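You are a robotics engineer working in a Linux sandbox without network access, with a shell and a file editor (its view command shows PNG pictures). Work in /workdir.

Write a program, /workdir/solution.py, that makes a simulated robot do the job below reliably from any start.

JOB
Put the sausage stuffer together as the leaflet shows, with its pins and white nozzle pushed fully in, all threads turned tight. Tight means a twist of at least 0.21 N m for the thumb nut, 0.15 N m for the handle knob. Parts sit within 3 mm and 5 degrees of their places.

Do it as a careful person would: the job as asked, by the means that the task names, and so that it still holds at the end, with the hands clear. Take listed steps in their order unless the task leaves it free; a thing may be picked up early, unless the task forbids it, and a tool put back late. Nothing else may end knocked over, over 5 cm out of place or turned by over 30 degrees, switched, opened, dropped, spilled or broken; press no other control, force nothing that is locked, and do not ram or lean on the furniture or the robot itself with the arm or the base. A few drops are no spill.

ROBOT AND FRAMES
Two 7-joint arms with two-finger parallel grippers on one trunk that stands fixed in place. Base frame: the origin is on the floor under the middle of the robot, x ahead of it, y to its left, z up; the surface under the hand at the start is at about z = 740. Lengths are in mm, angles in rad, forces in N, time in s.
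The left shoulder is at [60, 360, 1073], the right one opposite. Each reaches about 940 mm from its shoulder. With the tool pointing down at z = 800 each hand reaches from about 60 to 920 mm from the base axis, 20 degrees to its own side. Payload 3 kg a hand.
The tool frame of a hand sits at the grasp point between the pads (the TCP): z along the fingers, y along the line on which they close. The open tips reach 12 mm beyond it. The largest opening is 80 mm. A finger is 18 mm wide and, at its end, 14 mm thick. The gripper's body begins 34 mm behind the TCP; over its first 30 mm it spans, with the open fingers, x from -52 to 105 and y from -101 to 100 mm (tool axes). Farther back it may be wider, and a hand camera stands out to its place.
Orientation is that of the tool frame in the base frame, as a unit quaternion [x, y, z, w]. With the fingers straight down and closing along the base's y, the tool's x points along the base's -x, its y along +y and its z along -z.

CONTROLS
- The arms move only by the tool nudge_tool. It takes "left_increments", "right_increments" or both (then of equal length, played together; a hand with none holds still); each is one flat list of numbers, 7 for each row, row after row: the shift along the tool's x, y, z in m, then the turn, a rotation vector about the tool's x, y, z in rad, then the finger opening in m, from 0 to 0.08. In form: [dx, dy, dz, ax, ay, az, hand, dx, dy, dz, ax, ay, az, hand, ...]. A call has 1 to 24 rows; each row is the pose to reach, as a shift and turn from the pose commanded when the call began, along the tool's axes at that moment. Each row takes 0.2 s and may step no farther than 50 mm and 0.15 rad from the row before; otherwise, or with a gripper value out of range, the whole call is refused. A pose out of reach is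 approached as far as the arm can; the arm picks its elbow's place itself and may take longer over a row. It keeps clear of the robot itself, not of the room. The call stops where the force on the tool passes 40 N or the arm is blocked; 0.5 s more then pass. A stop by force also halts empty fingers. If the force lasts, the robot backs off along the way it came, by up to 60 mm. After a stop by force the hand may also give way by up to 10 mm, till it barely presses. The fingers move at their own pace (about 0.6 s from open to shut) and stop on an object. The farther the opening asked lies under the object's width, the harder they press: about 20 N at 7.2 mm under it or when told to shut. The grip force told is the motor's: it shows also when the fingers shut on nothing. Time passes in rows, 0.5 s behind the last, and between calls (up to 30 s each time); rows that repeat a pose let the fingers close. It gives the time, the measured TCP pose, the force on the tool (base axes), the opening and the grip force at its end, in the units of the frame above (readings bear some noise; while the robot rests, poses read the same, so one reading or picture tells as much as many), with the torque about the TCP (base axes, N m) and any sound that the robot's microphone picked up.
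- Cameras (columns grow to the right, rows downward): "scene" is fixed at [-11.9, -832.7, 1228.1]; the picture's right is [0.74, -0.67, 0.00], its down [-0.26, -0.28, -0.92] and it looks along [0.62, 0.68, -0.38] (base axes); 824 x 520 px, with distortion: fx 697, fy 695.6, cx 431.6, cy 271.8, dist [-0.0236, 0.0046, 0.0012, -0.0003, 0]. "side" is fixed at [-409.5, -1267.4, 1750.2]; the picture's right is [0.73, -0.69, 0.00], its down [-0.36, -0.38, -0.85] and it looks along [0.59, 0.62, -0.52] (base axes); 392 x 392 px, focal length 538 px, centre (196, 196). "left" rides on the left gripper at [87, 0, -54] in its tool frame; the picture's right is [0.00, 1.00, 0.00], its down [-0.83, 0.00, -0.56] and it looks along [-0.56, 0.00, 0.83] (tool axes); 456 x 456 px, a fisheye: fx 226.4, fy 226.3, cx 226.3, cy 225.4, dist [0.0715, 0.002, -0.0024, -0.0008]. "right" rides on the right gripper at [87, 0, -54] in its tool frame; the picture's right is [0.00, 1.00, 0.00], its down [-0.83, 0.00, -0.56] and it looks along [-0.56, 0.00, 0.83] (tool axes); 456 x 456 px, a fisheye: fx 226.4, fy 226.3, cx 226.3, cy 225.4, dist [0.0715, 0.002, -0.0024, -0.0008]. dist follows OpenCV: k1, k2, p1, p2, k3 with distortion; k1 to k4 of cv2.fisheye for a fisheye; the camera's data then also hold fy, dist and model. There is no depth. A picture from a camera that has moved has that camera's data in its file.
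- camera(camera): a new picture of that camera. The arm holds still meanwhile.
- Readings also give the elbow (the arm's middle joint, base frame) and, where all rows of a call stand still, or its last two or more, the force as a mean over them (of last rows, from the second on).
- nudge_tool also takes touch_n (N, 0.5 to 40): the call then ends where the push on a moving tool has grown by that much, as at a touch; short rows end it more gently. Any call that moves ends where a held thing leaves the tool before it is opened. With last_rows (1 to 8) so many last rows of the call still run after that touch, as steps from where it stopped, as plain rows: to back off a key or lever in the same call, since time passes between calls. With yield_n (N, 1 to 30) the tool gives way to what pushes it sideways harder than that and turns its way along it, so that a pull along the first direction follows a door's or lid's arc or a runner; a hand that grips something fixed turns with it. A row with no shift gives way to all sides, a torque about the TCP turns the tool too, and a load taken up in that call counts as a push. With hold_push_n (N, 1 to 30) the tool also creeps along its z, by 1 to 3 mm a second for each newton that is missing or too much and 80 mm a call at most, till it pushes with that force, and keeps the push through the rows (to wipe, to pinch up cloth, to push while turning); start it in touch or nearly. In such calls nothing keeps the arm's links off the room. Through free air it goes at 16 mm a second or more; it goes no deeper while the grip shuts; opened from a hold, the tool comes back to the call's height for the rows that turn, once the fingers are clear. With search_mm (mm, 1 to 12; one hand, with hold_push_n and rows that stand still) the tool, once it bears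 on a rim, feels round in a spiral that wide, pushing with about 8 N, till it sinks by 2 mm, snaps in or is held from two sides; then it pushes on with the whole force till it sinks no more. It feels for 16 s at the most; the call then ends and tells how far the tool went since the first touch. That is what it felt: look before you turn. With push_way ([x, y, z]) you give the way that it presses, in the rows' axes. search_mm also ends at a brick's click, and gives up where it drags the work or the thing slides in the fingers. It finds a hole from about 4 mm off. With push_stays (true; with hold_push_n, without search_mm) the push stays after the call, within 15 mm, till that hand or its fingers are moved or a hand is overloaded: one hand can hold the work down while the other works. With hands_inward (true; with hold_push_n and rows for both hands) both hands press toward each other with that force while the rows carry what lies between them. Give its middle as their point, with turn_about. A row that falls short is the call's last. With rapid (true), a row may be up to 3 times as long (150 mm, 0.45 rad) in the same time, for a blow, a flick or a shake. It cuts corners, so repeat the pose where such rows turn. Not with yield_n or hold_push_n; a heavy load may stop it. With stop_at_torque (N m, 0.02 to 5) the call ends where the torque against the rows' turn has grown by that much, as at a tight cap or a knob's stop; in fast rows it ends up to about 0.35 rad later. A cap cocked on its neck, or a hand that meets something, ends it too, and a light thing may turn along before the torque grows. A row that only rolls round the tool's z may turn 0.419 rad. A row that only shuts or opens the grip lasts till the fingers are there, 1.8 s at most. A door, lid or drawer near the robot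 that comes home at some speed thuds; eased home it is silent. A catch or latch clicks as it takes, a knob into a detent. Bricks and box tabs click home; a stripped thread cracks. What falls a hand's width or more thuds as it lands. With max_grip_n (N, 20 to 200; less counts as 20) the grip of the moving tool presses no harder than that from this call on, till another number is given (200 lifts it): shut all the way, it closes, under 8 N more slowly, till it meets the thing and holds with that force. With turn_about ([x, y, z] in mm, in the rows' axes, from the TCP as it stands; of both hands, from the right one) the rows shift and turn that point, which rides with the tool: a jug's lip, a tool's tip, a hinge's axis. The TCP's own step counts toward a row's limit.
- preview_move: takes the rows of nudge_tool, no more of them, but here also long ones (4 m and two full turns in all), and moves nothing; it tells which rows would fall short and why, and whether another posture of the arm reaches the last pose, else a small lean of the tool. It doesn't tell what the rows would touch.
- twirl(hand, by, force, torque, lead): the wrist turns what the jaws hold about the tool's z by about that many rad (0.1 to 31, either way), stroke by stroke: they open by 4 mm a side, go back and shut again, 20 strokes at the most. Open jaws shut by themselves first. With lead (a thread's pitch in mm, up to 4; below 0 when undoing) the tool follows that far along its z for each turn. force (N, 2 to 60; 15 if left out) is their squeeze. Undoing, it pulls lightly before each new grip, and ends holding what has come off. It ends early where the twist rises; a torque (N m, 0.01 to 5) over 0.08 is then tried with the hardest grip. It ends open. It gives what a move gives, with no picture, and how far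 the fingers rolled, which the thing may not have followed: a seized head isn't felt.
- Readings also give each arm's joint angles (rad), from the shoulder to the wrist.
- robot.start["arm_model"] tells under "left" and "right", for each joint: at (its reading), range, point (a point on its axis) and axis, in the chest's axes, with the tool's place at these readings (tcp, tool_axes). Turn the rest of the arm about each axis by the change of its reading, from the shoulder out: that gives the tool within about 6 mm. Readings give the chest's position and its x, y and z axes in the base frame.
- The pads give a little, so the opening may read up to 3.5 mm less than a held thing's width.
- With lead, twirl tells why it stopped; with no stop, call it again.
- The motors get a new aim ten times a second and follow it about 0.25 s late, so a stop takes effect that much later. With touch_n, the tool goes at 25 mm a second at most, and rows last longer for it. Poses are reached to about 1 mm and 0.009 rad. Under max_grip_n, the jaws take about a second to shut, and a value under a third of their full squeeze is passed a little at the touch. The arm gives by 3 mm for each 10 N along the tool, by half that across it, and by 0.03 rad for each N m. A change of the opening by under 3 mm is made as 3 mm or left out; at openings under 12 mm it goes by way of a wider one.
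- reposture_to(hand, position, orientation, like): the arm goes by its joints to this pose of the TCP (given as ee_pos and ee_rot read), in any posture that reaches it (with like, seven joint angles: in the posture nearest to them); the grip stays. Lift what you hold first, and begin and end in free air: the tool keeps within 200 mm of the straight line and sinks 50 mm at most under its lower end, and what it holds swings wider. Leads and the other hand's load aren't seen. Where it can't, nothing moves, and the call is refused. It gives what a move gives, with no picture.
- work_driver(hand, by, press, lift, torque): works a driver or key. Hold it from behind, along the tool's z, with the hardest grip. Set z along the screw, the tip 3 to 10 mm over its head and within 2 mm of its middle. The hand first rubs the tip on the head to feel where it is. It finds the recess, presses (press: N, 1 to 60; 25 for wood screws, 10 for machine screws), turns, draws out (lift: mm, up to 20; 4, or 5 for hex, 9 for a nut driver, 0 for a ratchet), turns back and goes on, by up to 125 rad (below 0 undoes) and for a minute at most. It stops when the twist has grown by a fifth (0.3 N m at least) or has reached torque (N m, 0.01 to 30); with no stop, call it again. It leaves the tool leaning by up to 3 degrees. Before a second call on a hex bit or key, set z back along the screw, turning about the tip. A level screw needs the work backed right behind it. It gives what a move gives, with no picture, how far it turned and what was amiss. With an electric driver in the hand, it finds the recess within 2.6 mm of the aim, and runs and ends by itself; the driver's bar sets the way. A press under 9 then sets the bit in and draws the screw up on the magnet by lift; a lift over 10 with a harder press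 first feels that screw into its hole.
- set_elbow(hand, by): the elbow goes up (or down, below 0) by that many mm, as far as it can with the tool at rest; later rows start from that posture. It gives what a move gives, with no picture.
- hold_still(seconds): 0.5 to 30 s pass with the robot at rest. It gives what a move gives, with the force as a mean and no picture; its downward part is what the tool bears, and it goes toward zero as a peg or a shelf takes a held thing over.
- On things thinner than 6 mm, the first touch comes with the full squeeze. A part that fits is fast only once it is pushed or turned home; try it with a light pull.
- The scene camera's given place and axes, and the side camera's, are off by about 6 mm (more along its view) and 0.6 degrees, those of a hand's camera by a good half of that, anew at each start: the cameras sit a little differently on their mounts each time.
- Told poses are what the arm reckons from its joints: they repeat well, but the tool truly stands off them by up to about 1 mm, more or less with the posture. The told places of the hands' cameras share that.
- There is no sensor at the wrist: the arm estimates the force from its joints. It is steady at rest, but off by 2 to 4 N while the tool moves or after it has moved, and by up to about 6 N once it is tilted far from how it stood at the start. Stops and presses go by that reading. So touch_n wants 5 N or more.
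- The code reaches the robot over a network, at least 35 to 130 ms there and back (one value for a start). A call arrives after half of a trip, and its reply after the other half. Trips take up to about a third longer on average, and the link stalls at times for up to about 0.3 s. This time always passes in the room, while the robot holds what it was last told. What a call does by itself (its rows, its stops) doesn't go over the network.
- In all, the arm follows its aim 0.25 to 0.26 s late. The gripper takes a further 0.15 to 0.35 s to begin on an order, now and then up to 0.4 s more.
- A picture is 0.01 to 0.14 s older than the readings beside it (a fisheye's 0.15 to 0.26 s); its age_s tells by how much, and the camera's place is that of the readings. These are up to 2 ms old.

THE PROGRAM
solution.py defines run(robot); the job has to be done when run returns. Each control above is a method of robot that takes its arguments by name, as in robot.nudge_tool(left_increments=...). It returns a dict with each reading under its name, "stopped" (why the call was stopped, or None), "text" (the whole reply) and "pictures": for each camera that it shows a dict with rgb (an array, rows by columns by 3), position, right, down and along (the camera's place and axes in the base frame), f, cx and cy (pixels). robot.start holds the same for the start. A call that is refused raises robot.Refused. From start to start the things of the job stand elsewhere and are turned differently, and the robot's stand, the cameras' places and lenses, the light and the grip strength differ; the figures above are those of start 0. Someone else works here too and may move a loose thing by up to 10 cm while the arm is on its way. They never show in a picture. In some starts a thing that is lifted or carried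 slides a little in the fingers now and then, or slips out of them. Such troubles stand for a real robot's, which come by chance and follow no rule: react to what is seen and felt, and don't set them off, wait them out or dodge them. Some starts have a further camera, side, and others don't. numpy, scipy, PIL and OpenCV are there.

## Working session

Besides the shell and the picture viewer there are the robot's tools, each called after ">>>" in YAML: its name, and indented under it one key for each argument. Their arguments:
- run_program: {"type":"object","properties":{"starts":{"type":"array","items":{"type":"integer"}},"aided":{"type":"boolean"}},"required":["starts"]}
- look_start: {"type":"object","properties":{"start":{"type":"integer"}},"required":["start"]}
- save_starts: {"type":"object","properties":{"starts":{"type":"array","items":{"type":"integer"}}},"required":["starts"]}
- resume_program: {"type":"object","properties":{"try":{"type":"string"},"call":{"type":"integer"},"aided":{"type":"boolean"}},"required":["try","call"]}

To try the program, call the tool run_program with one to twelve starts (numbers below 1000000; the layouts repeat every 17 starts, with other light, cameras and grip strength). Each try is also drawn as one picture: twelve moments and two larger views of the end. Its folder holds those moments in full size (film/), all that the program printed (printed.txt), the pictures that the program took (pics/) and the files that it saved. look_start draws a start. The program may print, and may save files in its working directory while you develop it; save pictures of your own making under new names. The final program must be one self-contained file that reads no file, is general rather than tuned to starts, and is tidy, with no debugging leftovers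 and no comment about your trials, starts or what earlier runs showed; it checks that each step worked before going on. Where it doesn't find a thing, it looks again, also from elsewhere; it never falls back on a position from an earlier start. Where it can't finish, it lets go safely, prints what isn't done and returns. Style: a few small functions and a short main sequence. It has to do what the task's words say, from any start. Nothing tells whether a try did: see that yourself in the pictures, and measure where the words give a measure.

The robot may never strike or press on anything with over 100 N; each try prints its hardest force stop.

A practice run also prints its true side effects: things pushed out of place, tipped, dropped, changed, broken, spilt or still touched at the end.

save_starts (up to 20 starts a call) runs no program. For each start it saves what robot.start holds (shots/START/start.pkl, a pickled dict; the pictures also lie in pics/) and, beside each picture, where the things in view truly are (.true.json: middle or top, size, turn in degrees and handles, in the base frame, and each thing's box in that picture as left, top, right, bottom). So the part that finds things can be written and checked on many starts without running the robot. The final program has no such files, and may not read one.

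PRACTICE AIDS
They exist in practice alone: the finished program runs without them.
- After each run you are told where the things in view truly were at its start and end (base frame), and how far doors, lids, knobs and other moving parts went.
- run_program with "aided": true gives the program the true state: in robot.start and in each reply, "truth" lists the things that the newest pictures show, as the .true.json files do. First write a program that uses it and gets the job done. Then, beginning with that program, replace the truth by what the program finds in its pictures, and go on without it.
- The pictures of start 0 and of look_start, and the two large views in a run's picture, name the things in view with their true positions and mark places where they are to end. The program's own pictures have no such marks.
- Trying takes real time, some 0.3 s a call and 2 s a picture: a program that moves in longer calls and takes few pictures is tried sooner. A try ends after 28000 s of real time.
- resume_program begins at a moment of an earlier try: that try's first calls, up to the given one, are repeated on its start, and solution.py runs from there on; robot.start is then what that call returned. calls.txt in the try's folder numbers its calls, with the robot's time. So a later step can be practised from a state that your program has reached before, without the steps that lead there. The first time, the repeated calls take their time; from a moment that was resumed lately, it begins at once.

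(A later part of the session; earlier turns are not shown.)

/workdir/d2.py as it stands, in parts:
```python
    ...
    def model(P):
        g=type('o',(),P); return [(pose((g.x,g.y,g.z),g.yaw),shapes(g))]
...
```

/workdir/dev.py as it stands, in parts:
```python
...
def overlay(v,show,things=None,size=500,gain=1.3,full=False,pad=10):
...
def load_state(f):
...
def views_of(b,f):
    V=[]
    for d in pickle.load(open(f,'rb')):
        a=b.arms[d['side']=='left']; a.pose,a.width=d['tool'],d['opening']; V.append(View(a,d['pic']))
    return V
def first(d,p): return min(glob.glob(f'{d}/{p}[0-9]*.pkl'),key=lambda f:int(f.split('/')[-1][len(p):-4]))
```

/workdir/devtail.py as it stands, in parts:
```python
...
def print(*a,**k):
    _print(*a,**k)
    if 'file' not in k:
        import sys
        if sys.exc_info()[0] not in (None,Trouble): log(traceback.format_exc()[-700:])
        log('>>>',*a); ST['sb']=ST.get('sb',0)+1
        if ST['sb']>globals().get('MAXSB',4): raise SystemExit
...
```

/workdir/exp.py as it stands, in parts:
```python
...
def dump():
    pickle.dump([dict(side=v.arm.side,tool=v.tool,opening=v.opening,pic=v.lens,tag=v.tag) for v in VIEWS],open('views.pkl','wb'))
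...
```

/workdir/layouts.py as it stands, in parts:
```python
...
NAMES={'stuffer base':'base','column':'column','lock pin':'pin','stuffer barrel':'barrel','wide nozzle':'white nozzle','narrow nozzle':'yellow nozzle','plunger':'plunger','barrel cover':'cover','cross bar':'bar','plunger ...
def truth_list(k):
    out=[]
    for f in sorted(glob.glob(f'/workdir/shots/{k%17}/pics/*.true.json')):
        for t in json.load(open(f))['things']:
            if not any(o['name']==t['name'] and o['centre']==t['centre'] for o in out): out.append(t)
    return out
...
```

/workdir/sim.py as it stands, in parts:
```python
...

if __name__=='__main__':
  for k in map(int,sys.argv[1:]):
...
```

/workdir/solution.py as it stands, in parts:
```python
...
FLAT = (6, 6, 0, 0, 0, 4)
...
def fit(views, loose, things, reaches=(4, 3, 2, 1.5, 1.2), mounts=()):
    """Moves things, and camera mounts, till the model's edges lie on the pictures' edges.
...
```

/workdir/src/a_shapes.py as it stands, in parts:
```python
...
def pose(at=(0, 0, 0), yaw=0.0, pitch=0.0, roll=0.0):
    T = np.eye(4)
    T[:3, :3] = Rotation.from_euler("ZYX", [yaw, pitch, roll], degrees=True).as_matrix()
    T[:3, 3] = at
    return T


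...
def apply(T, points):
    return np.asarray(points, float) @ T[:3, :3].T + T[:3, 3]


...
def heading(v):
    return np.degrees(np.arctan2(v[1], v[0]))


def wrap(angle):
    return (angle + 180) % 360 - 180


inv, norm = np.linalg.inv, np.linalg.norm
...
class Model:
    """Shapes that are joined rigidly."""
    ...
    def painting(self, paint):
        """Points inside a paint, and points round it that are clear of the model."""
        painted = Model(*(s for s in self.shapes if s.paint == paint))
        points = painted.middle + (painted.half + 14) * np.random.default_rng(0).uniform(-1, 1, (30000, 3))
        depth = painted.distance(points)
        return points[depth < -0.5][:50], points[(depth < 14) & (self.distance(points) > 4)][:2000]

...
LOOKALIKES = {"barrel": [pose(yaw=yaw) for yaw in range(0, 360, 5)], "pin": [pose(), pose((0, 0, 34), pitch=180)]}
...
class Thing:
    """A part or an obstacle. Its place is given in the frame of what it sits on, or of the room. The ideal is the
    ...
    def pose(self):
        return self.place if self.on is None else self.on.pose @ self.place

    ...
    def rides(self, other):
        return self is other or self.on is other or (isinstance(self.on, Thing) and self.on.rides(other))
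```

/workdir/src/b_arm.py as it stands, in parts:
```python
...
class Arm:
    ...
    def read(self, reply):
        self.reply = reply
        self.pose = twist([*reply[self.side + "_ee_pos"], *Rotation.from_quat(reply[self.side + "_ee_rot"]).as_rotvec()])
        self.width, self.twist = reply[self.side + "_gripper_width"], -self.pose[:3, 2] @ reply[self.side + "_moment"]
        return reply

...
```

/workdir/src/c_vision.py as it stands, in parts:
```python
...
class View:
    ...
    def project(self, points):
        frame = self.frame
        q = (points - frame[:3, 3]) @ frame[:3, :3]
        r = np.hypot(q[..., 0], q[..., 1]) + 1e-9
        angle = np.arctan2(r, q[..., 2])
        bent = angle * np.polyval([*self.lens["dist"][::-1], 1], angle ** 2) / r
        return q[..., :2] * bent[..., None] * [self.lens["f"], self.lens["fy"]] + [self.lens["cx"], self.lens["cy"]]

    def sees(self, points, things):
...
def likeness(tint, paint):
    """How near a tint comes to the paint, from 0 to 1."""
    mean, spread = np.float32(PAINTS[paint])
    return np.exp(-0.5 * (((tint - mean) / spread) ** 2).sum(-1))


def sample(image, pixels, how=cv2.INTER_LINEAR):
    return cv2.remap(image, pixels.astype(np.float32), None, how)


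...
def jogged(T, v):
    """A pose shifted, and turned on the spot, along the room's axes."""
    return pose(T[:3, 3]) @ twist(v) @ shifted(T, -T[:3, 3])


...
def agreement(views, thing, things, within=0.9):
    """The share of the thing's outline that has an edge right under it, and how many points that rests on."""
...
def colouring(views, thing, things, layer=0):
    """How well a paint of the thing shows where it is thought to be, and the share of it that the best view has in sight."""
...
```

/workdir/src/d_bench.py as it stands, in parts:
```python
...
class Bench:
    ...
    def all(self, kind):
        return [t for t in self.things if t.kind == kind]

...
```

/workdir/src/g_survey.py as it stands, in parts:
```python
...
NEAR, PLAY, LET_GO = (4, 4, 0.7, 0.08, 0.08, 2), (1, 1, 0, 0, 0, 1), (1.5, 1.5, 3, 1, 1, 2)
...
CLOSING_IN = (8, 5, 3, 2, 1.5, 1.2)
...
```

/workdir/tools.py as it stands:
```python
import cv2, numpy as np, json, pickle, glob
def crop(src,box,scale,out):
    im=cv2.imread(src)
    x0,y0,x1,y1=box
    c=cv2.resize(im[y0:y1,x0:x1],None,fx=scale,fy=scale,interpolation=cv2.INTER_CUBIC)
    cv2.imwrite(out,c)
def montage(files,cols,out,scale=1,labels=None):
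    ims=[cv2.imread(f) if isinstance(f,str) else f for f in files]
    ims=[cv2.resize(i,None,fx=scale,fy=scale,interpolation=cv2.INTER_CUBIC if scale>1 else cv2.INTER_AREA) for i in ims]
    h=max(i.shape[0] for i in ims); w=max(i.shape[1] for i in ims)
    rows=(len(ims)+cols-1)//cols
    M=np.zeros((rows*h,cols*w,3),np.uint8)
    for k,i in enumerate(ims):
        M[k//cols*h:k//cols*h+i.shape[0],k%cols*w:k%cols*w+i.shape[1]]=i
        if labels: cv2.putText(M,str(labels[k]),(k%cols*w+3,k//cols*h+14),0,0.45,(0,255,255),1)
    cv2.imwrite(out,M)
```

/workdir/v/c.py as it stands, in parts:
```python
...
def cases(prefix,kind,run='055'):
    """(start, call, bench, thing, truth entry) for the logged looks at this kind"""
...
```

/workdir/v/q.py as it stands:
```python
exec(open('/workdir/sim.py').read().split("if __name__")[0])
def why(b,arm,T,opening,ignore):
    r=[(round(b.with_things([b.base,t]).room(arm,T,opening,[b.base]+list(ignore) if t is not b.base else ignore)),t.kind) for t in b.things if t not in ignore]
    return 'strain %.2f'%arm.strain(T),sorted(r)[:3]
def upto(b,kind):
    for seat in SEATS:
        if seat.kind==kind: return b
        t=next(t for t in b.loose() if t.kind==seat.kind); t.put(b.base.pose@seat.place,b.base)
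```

```bash
cd /workdir && cat v/c.py dev.py lg.sh; ls v; ls runs | tail -30
```

```text
exec(open('/workdir/v/q.py').read())
import re
def cases(prefix,kind,run='055'):
    """(start, call, bench, thing, truth entry) for the logged looks at this kind"""
    for d in sorted(glob.glob(f'/workdir/runs/{run}_start*'),key=lambda d:int(d.split('start')[1])):
        for line in open(d+'/log.txt'):
            m=re.match(r'(\d+)   locate ([a-z ]+?) \[',line) if prefix=='l' else re.match(r'(\d+)   held',line) if prefix=='h' else re.match(r'(\d+)   TRUE',line)
            if not m or (prefix=='l' and kind and m.group(2)!=kind): continue
            f=f'{d}/{prefix}{m.group(1)}.pkl'
            if not os.path.exists(f): continue
            b=load_state(f); b.truth=pickle.load(open(f,'rb'))['truth']; b.tag='%s/%s'%(d.split('start')[1],m.group(1))
            if prefix=='l': t=min(b.all(m.group(2)),key=lambda t:norm((t.pose-b.view.tool)[:2,3]))
            elif prefix=='h': t=b.load(b.view.arm)[0]
            else: t=min([t for t in b.things if t.on is b.base and t.kind==SEATS[pickle.load(open(f,'rb'))['k']].kind],key=lambda t:norm((t.pose-b.view.tool)[:2,3]))
            if kind and t.kind!=kind: continue
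            U=[u for u in b.truth if NAMES.get(u['name'])==t.kind]
            u=min(U,key=lambda u:norm(apply(t.pose,t.model.middle)-u['centre'])) if U else None
            yield b,t,u
def true_pose(t,u):
    P=pose((*u['centre'][:2],u['foot_top_z'][0]),u['yaw'])
    if t.kind=='base': P=P@pose((0,4,0))
    if t.kind=='barrel': P=P@pose((0,14.5,0))
    if t.kind=='pin': P=P@pose((0,0,8))@LYING
    return P
def cut(v,t,size=200,pad=12,gain=1.3):
    px=v.project(apply(t.pose,t.model.cloud)); c=(px.min(0)+px.max(0))/2; r=np.ptp(px,axis=0).max()/2+pad; s=size/2/r
    im=cv2.warpAffine(v.rgb,np.array([[s,0,-(c[0]-r)*s],[0,s,-(c[1]-r)*s]]),(size,size),flags=cv2.INTER_CUBIC)
    return (255*np.clip(im/255,0,1)**(1/gain)).astype(np.uint8)[::-1,::-1,::-1].copy()
import glob,os
for _f in sorted(glob.glob('/workdir/src/[a-z]_*.py')): exec(compile(open(_f).read(),_f,'exec'))
import pickle
from tools import montage
class FakeArm:
    def __init__(s,side): s.side=side; s.mount=np.zeros(6)
def load_views(f):
    D=pickle.load(open(f,'rb')); A={k:FakeArm(k) for k in('left','right')}; V=[]
    for d in D:
        a=A[d['side']]; a.pose=np.eye(4); a.pose[:3,:3]=d['R']; a.pose[:3,3]=d['p']; a.width=d.get('open',80); V.append(View(a,d['pic']))
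    return D,A,V
def overlay(v,show,things=None,size=500,gain=1.3,full=False,pad=10):
    things=show if things is None else things
    px=[v.project(apply(t.pose,visible_outline(v,t,things)[0])) for t in show]
    px=np.vstack(px+[np.zeros((0,2))])
    if full or len(px)==0: lo,hi=np.zeros(2),np.full(2,456.)
    else: lo=px.min(0)-pad; hi=px.max(0)+pad
    s=size/(hi-lo).max()
    M=np.array([[s,0,-lo[0]*s],[0,s,-lo[1]*s]])
    im=cv2.warpAffine(v.rgb,M,tuple(((hi-lo)*s).astype(int)),flags=cv2.INTER_CUBIC)
    im=(255*np.clip(im/255,0,1)**(1/gain)).astype(np.uint8)[...,::-1].copy()
    for q in (px-lo)*s: cv2.circle(im,(int(q[0]*4),int(q[1]*4)),3,(255,255,0),-1,cv2.LINE_AA,2)
    return im[::-1,::-1].copy()
exec(open('/workdir/layouts.py').read())
np.set_printoptions(precision=2,suppress=True,linewidth=200)
def load_run(k,run='037'):
    D=pickle.load(open(f'/workdir/runs/{run}_start{k}/views.pkl','rb')); A={s:FakeArm(s) for s in('left','right')}; V=[]
    for d in D:
        a=A[d['side']]; a.pose=d['tool']; a.width=d['opening']; V.append(View(a,d['pic'])); V[-1].tag=d['tag']
    return A,V,things_from(truth_list(k))
def xyz(T): return np.r_[T[:3,3],np.degrees(untwist(T)[3:])]
def load_cal(k):
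    A,V,T=load_run(k); m,TT=pickle.load(open(f'/workdir/v/m{k}.pkl','rb'))
    for s in A: A[s].mount=m[s]
    return A,V,[Thing(*t) for t in TT]
def topview(b,title='',s=0.5):
    im=np.full((int(850*s),int(1250*s),3),255,np.uint8)
    px=lambda p:(int((500-p[1])*s),int((1150-p[0])*s))
    for x in range(300,1151,100): cv2.line(im,px((x,500)),px((x,-750)),(230,230,230)); cv2.putText(im,str(x),px((x,500)),0,.3,(0,0,0))
    for y in range(-700,501,100): cv2.line(im,px((300,y)),px((1150,y)),(230,230,230)); cv2.putText(im,str(y),px((305,y)),0,.3,(0,0,0))
    for t in b.things:
        for _,sh in t.model.solids:
            P=apply(t.pose@sh.frame,sh.edges(None,7)[0]); cv2.polylines(im,[cv2.convexHull(np.array([px(p) for p in P],np.int32))],True,(0,0,200) if t.kind in('base','leaflet','holder') else (150,0,0),1)
        if not t.on: cv2.putText(im,t.kind[:4],px(t.pose[:3,3]+[-12,10,0]),0,.35,(0,100,0))
    cv2.putText(im,title,(40,15),0,.5,(0,0,0)); return im
class FR: pass
def load_state(f):
    s=pickle.load(open(f,'rb')); r=FR(); r.start=pickle.load(open('/workdir/shots/0/start.pkl','rb')); b=Bench(r)
    b.things=[Thing(k,p) for k,p,_,_ in s['things']]; b.edge=s['edge']
    for t,(_,_,o,i) in zip(b.things,s['things']): t.ideal=i; t.on=None if o is None else (b.things[o] if isinstance(o,int) else b.arms[o=='left'])
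    for a,(m,o) in zip(b.arms,s['arms']): a.mount,a.opening=m,o
    w=os.path.dirname(f)+'/wood.pkl'
    for a,w in zip(b.arms,s.get('wood') or (pickle.load(open(w,'rb')) if os.path.exists(w) else [])): a.wood=w
    if 'view' in s:
        d=s['view']; a=b.arms[d['side']=='left']; a.pose,a.width=d['tool'],d['opening']; b.view=View(a,d['pic'])
    return b
def view_at(b,run,call,width):
    d=glob.glob(f'/workdir/runs/{run}_*')[0]; calls=[l.split() for l in open(d+'/calls.txt')]
    n=sum(c[3]=='camera' for c in calls[:call]); f=[f for f in sorted(glob.glob(d+'/pics/*.png'),key=lambda f:int(f.split('/')[-1].split('_')[0])) if '/000_' not in f][n-1]
    pic=json.load(open(f[:-3]+'json')); pic['rgb']=cv2.imread(f)[...,::-1]; a=b.arms['left' in f]; a.width=width
    D=[x for x in pickle.load(open(sorted(glob.glob(d+'/views*.pkl'))[0],'rb')) if x['side']==a.side][0]; a.pose=D['tool']; K=inv(View(a,D['pic']).told)@D['tool']
    a.pose=View(a,pic).told@K; return View(a,pic)

def views_of(b,f):
    V=[]
    for d in pickle.load(open(f,'rb')):
        a=b.arms[d['side']=='left']; a.pose,a.width=d['tool'],d['opening']; V.append(View(a,d['pic']))
    return V
def first(d,p): return min(glob.glob(f'{d}/{p}[0-9]*.pkl'),key=lambda f:int(f.split('/')[-1][len(p):-4]))
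#!/bin/bash
# lg.sh [run] [from call] : compact log
d=$(ls -d /workdir/runs/${1} /workdir/runs/${1:-*}_* 2>/dev/null | tail -1); echo $d; awk -v n=${2:-0} '$1+0>=n || $1!~/^[0-9]/' $d/log.txt | grep -v "^[0-9]*   stuffer.*[0-9]/[0-9]*$" | sed 's/  */ /g; s/\[ /[/g; s/\.0\([] ]\)/\1/g; s/true-est/e/; s/ yaw [-0-9]*//; s/tilt /t/; s/agr //g' | sed -E "s/(left|right) joints allow a turn[^|]*\|?//" | cut -c1-${3:-170} | head -${4:-260}
a.jpg
a.png
b.png
c.png
c.py
col.pkl
col.py
col2.py
col3.py
e1.py
leaf.pkl
m.png
m17.pkl
m18.pkl
m19.pkl
m20.pkl
m21.pkl
m22.pkl
m23.pkl
m24.pkl
m25.pkl
o1.txt
o2.txt
ps.txt
q.py
s1.txt
s17.png
s19.png
s2.txt
s21.png
s23.png
top.png
039_start16
040_start16
041_start16
042_start16
043_start0
044_start0
045_start0
046_start0
047_start0
048_start0
049_start0
050_start0
051_start0
052_start0
053_start0
054_start11
054_start13
054_start9
055_start1
055_start10
055_start12
055_start14
055_start15
055_start2
055_start3
055_start4
055_start5
055_start6
055_start7
055_start9
```

```bash
cd /workdir && export OMP_NUM_THREADS=1 && cat > v/sh.py <<'E'
exec(open('/workdir/v/c.py').read())
rows=[]
rng=np.random.default_rng(0)
def feats(b,t):
    v=b.view; w=t.on or t
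    a,n=agreement([v],t,b.things); col=[colouring([v],t,b.things,i)[0] for i in range(len(t.model.paints))]
    G=[u for u in b.things if u.rides(w)]
    s,c=np.array([agreement([v],u,b.things) for u in G]).T
    return a,n,col[0],col[-1],s@c/max(c.sum(),1)
for b,t,u in cases('l',None):
    v=b.view; w=t.on or t; p0=w.place
    def loc():
        fit([v],{w:FLAT},b.things,CLOSING_IN)
        if t.on: fit([v],{t:PLAY},b.things,(2,1.5,1.2))
    q0=t.place; loc()
    err=norm((apply(t.pose,t.model.middle)-u['centre'])[:2]) if u else 99
    rows.append((t.kind,b.tag,'pos' if err<5 else 'MOVED',err,*feats(b,t)))
    for d in (15,40):
        t.place=q0; a=rng.uniform(0,6.28); w.place=jogged(p0,[d*np.cos(a),d*np.sin(a),0,0,0,rng.normal()*.2]); loc()
        err=norm((apply(t.pose,t.model.middle)-u['centre'])[:2]) if u else 99
        if err>5: rows.append((t.kind,b.tag,'neg',err,*feats(b,t)))
pickle.dump(rows,open('/workdir/v/sh.pkl','wb'))
for kind in sorted({r[0] for r in rows}):
    for lab in('pos','neg'):
        R=np.array([r[3:] for r in rows if r[0]==kind and r[2]==lab])
        if len(R): print('%-14s %s n=%3d'%(kind,lab,len(R)),'agr',np.percentile(R[:,1],[0,10,50,90,100]),'col',np.percentile(R[:,3],[0,10,50,90,100]),'col2',np.percentile(R[:,4],[0,50,100]),'grp',np.percentile(R[:,5],[0,50,100]))
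for r in rows:
    if r[2]=='MOVED': print(r[:3],np.array(r[3:]))
E
time python v/sh.py
```

```text
bar            pos n= 11 agr [0.78 0.79 0.85 0.9  0.92] col [0.58 0.7  0.78 0.8  0.85] col2 [0.58 0.78 0.85] grp [0.78 0.85 0.92]
bar            neg n= 22 agr [0.17 0.22 0.27 0.35 0.65] col [0.   0.07 0.31 0.57 0.75] col2 [0.   0.31 0.75] grp [0.17 0.27 0.65]
barrel         pos n= 20 agr [0.48 0.54 0.65 0.72 0.73] col [0.29 0.48 0.57 0.63 0.68] col2 [0.49 0.56 0.74] grp [0.48 0.65 0.73]
barrel         neg n= 47 agr [0.16 0.17 0.23 0.29 0.33] col [0.01 0.09 0.34 0.62 0.68] col2 [0.01 0.09 0.63] grp [0.16 0.23 0.33]
base           pos n= 11 agr [0.73 0.78 0.79 0.8  0.81] col [0.69 0.74 0.77 0.81 0.82] col2 [0.69 0.77 0.82] grp [0.73 0.79 0.81]
base           neg n= 22 agr [0.15 0.19 0.23 0.29 0.46] col [0.5  0.54 0.61 0.74 0.79] col2 [0.5  0.61 0.79] grp [0.15 0.23 0.46]
column         pos n= 47 agr [0.45 0.51 0.7  0.76 0.79] col [0.04 0.06 0.11 0.16 0.2 ] col2 [0.04 0.11 0.2 ] grp [0.62 0.72 0.79]
column         neg n= 90 agr [0.16 0.23 0.31 0.39 0.55] col [0.   0.   0.03 0.22 0.46] col2 [0.   0.03 0.46] grp [0.21 0.32 0.61]
cover          pos n=  6 agr [0.77 0.77 0.82 0.86 0.87] col [0.65 0.71 0.84 0.9  0.9 ] col2 [0.65 0.84 0.9 ] grp [0.77 0.82 0.87]
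cover          neg n= 12 agr [0.19 0.19 0.23 0.27 0.35] col [0.27 0.28 0.5  0.74 0.79] col2 [0.27 0.5  0.79] grp [0.19 0.23 0.35]
handle         pos n= 13 agr [0.45 0.46 0.63 0.79 0.83] col [0.33 0.41 0.72 0.85 0.86] col2 [0.33 0.72 0.86] grp [0.45 0.63 0.83]
handle         neg n= 26 agr [0.21 0.22 0.29 0.41 0.64] col [0.   0.02 0.23 0.65 0.72] col2 [0.   0.23 0.72] grp [0.21 0.29 0.64]
knob           pos n=  8 agr [0.41 0.45 0.56 0.66 0.67] col [0.72 0.73 0.82 0.9  0.9 ] col2 [0.72 0.82 0.9 ] grp [0.41 0.56 0.67]
knob           neg n= 16 agr [0.21 0.21 0.27 0.38 0.38] col [0.   0.   0.1  0.56 0.6 ] col2 [0.  0.1 0.6] grp [0.21 0.27 0.38]
nut            pos n= 19 agr [0.42 0.47 0.55 0.58 0.62] col [0.4  0.51 0.69 0.78 0.81] col2 [0.4  0.69 0.81] grp [0.42 0.55 0.62]
nut            neg n= 40 agr [0.18 0.23 0.3  0.37 0.4 ] col [0.   0.   0.01 0.38 0.53] col2 [0.   0.01 0.53] grp [0.18 0.3  0.4 ]
pin            pos n= 67 agr [0.31 0.51 0.7  0.82 0.86] col [0.45 0.62 0.75 0.83 0.9 ] col2 [0.09 0.4  0.74] grp [0.31 0.7  0.86]
pin            neg n=145 agr [0.11 0.21 0.31 0.39 0.51] col [0.   0.   0.   0.36 0.79] col2 [0.   0.05 0.72] grp [0.11 0.31 0.51]
plunger        pos n=  6 agr [0.73 0.73 0.74 0.75 0.75] col [0.77 0.77 0.81 0.85 0.85] col2 [0.77 0.81 0.85] grp [0.73 0.74 0.75]
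plunger        neg n= 12 agr [0.25 0.26 0.29 0.34 0.36] col [0.27 0.28 0.49 0.62 0.65] col2 [0.27 0.49 0.65] grp [0.25 0.29 0.36]
white nozzle   pos n= 14 agr [0.48 0.51 0.65 0.75 0.76] col [0.34 0.46 0.65 0.77 0.82] col2 [0.34 0.65 0.82] grp [0.52 0.7  0.79]
white nozzle   neg n= 28 agr [0.23 0.23 0.29 0.36 0.45] col [0.   0.   0.22 0.5  0.69] col2 [0.   0.22 0.69] grp [0.23 0.29 0.55]
yellow nozzle  pos n= 28 agr [0.48 0.5  0.55 0.65 0.67] col [0.62 0.65 0.79 0.86 0.88] col2 [0.62 0.79 0.88] grp [0.51 0.62 0.71]
yellow nozzle  neg n= 50 agr [0.16 0.19 0.29 0.37 0.46] col [0.   0.01 0.11 0.42 0.7 ] col2 [0.   0.11 0.7 ] grp [0.16 0.3  0.37]
('pin', '2/170', 'MOVED') [ 33.75   0.72 132.     0.76   0.02   0.72]
('pin', '3/36', 'MOVED') [ 32.67   0.54 131.     0.74   0.17   0.54]
('pin', '5/411', 'MOVED') [ 46.54   0.17 226.     0.     0.02   0.17]
('nut', '6/533', 'MOVED') [ 96.17   0.23 118.     0.     0.     0.23]
('pin', '7/253', 'MOVED') [ 32.85   0.65 123.     0.58   0.07   0.65]
('barrel', '10/360', 'MOVED') [ 50.26   0.17 525.     0.18   0.28   0.17]
('barrel', '14/191', 'MOVED') [ 63.74   0.24 624.     0.05   0.02   0.24]
('pin', '14/342', 'MOVED') [ 31.16   0.56 112.     0.79   0.03   0.56]
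('barrel', '14/479', 'MOVED') [ 22.33   0.6  525.     0.07   0.08   0.6 ]
('pin', '15/119', 'MOVED') [ 95.75   0.33 122.     0.     0.02   0.33]
('barrel', '15/239', 'MOVED') [ 24.76   0.7  525.     0.4    0.02   0.7 ]
real	0m54.317s
user	0m53.013s
sys	0m0.467s
```

```bash
cd /workdir && export OMP_NUM_THREADS=1 && cat > v/sh2.py <<'E'
exec(open('/workdir/v/c.py').read())
ims=[]
for b,t,u in cases('l','pin'):
    v=b.view; fit([v],{t:FLAT},b.things,CLOSING_IN); a=agreement([v],t,b.things)[0]
    err=norm((apply(t.pose,t.model.middle)-u['centre'])[:2])
    if a<0.58 or err>5:
        im=overlay(v,[t],b.things,size=240,pad=25); im=cv2.copyMakeBorder(im,0,max(240-im.shape[0],0),0,max(240-im.shape[1],0),0)[:240,:240].copy()
        cv2.putText(im,'%s %.2f t%d e%.0f'%(b.tag,a,u['tilt'],err),(3,14),0,.45,(0,0,255)); ims.append(im)
while len(ims)%6: ims.append(0*ims[0])
cv2.imwrite('/workdir/v/a.jpg',np.vstack([np.hstack(ims[i:i+6]) for i in range(0,len(ims),6)]))
E
python v/sh2.py
```

```text
(no output)
```

View /workdir/v/a.jpg

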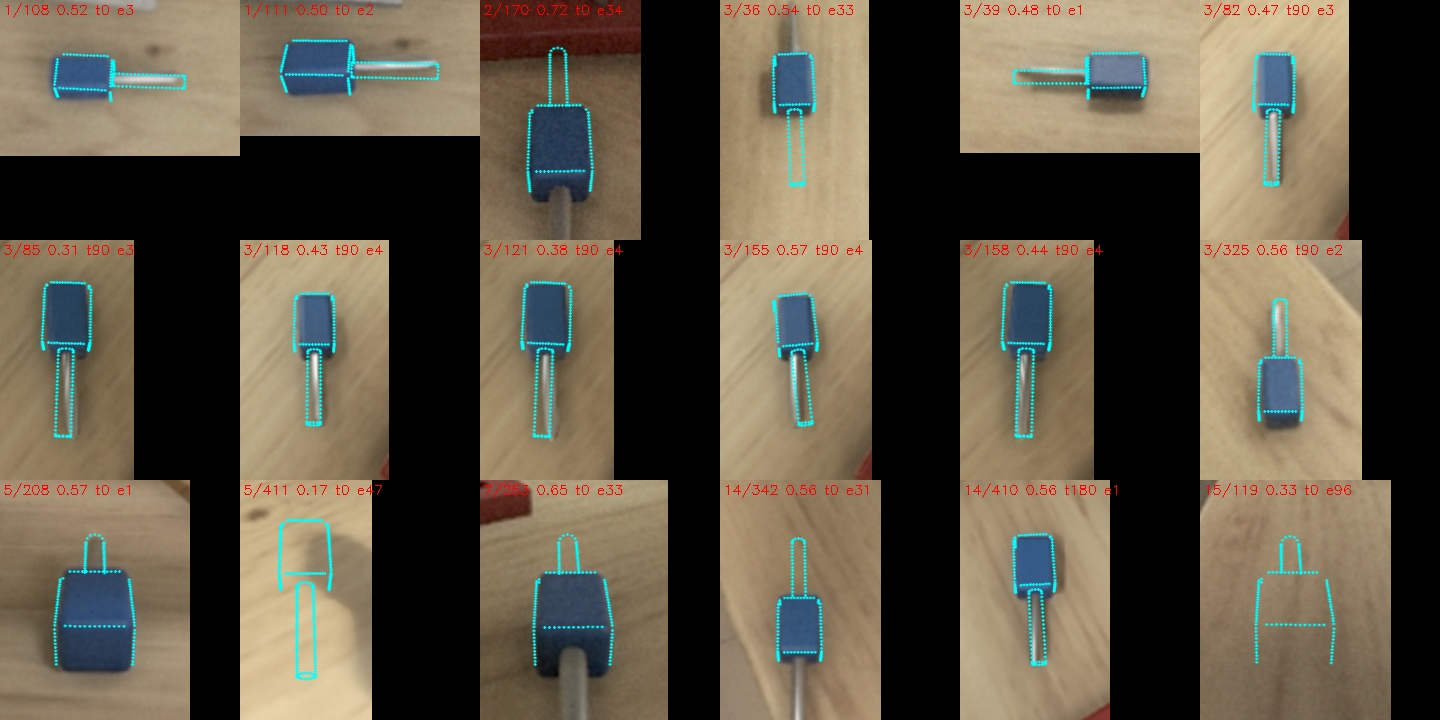

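```bash
cd /workdir && export OMP_NUM_THREADS=1 && cat layouts.py | head -50 && cat > v/tr.py <<'E'
exec(open('/workdir/v/c.py').read())
def scores(views,thing,things,base=0.25):
    body,start=Thing(None,thing.place),thing.place
    body.model=Model(*(s for s in thing.model.shapes if s.paint!='steel'))
    cover=[body]+[t for t in things if t is not thing]
    out=[]
    for T in LOOKALIKES[thing.kind]:
        P=apply(start@T,thing.model.painting('steel')[0])
        out.append(sum((likeness(sample(v.tint,v.project(P)[None]),'steel')[0]-base)@v.sees(P,cover) for v in views)/len(P)/len(views))
    return np.array(out)
def report(tag,V,t,b,u):
    s=scores(V,t,b.things); c=[norm((apply(t.pose@T,t.model.middle)-u['centre'])[:2]) for T in LOOKALIKES[t.kind]]
    if t.kind=='pin': i=int(np.argmin(c)); return (t.kind,tag,s[i],s[1-i],c[i])
    d=np.abs(wrap(heading(t.pose[:,0])+np.arange(0,360,5)-u['yaw'])); return (t.kind,tag,s[d<12].max(),s[d>25].max(),d[s.argmax()])
if __name__=='__main__':
  rows=[]
  for kind in('pin','barrel'):
    for b,t,u in cases('l',kind):
        fit([b.view],{t:FLAT},b.things,CLOSING_IN)
        if colouring([b.view],t,b.things)[0]>0.25 and agreement([b.view],t,b.things)[0]>0.3: rows.append(report(b.tag,[b.view],t,b,u))
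  R=np.array([r[2:] for r in rows])
  for r in sorted(rows,key=lambda r:r[2]-r[3])[:22]: print(r[:2],np.array(r[2:]))
  print('--- surveys'); rows=[]
  for d in sorted(glob.glob('/workdir/runs/05[45]_start*')):
    k=int(d.split('start')[1]); f=first(d,'views'); b=load_state(f.replace('views','s')); V=views_of(b,f); TL=truth_list(k)
    for t in b.all('pin')+b.all('barrel'):
        u=min([u for u in TL if NAMES.get(u['name'])==t.kind],key=lambda u:norm(apply(t.pose,t.model.middle)-u['centre']))
        rows.append(report(k,V,t,b,u))
  for r in sorted(rows,key=lambda r:r[2]-r[3])[:22]: print(r[:2],np.array(r[2:]))
E
python v/tr.py
```

```text
import json,glob
NAMES={'stuffer base':'base','column':'column','lock pin':'pin','stuffer barrel':'barrel','wide nozzle':'white nozzle','narrow nozzle':'yellow nozzle','plunger':'plunger','barrel cover':'cover','cross bar':'bar','plunger handle':'handle','thumb nut':'nut','handle knob':'knob','parts holder':'holder'}
def truth_list(k):
    out=[]
    for f in sorted(glob.glob(f'/workdir/shots/{k%17}/pics/*.true.json')):
        for t in json.load(open(f))['things']:
            if not any(o['name']==t['name'] and o['centre']==t['centre'] for o in out): out.append(t)
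    return out
def things_from(truth):
    T=[]
    for t in truth:
        kind=NAMES.get(t['name'],'leaflet' if 'leaf' in t['name'] or 'instr' in t['name'] else None)
        if kind is None: print('unknown',t); continue
        P=pose((*t['centre'][:2],t['foot_top_z'][0]),t['yaw'])
        if kind=='base': P=P@pose((0,4,0))
        if kind=='barrel': P=P@pose((0,14.5,0))
        if kind=='pin': P=P@pose((0,0,8))@LYING
        if kind in('column','white nozzle','yellow nozzle'): continue
        T.append(Thing(kind,P))
        if kind=='holder':
            h=T[-1]
            T+=[Thing(k,p,h) for k,p in HOLDER_LOAD]
    return T
('pin', '7/35') [-0.04 -0.1   0.42]
('pin', '3/155') [-0.01 -0.12  3.75]
('pin', '4/542') [-0.01 -0.13  1.07]
('pin', '15/199') [ 0.04 -0.08  0.58]
('pin', '12/230') [-0.   -0.14  1.74]
('pin', '5/371') [ 0.   -0.14  1.19]
('pin', '15/156') [-0.05 -0.2   0.75]
('pin', '5/368') [ 0.06 -0.11  1.9 ]
('pin', '5/463') [-0.03 -0.2   3.59]
('pin', '14/367') [-0.   -0.18  1.89]
('pin', '3/39') [0.21 0.04 1.04]
('pin', '7/32') [ 0.1  -0.09  0.3 ]
('pin', '5/208') [ 0.04 -0.15  1.15]
('pin', '5/460') [ 0.02 -0.16  2.53]
('pin', '10/395') [ 0.   -0.19  1.96]
('pin', '14/431') [-0.  -0.2  1.4]
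('pin', '4/545') [-0.01 -0.21  1.4 ]
('pin', '14/370') [ 0.01 -0.2   1.62]
('barrel', '5/500') [0.25 0.04 0.28]
('pin', '12/233') [-0.   -0.22  1.72]
('pin', '12/167') [ 0.03 -0.2   1.88]
('barrel', '5/536') [0.28 0.05 0.49]
--- surveys
('pin', 9) [ 0.04 -0.03  1.09]
('pin', 6) [ 0.04 -0.03  1.34]
('pin', 4) [ 0.04 -0.03  1.14]
('barrel', 12) [ 0.07 -0.01  9.95]
('pin', 9) [ 0.05 -0.04  0.95]
('barrel', 14) [ 0.05 -0.03  5.02]
('barrel', 9) [ 0.1  -0.    0.62]
('barrel', 2) [0.11 0.01 4.86]
('barrel', 9) [ 0.11 -0.    0.66]
('barrel', 5) [ 0.08 -0.03  0.47]
('barrel', 11) [ 0.1  -0.02  0.02]
('pin', 2) [ 0.08 -0.05  1.09]
('pin', 14) [ 0.03 -0.11  1.5 ]
('pin', 7) [ 0.15 -0.    0.66]
('pin', 5) [ 0.09 -0.07  0.87]
('pin', 12) [ 0.09 -0.06  1.25]
('barrel', 7) [ 0.11 -0.05  0.48]
('barrel', 10) [ 0.12 -0.04  0.27]
('pin', 3) [ 0.06 -0.12  1.09]
('pin', 10) [ 0.15 -0.03  2.45]
('barrel', 1) [ 0.17 -0.02  0.61]
('pin', 15) [ 0.16 -0.04  0.72]
```

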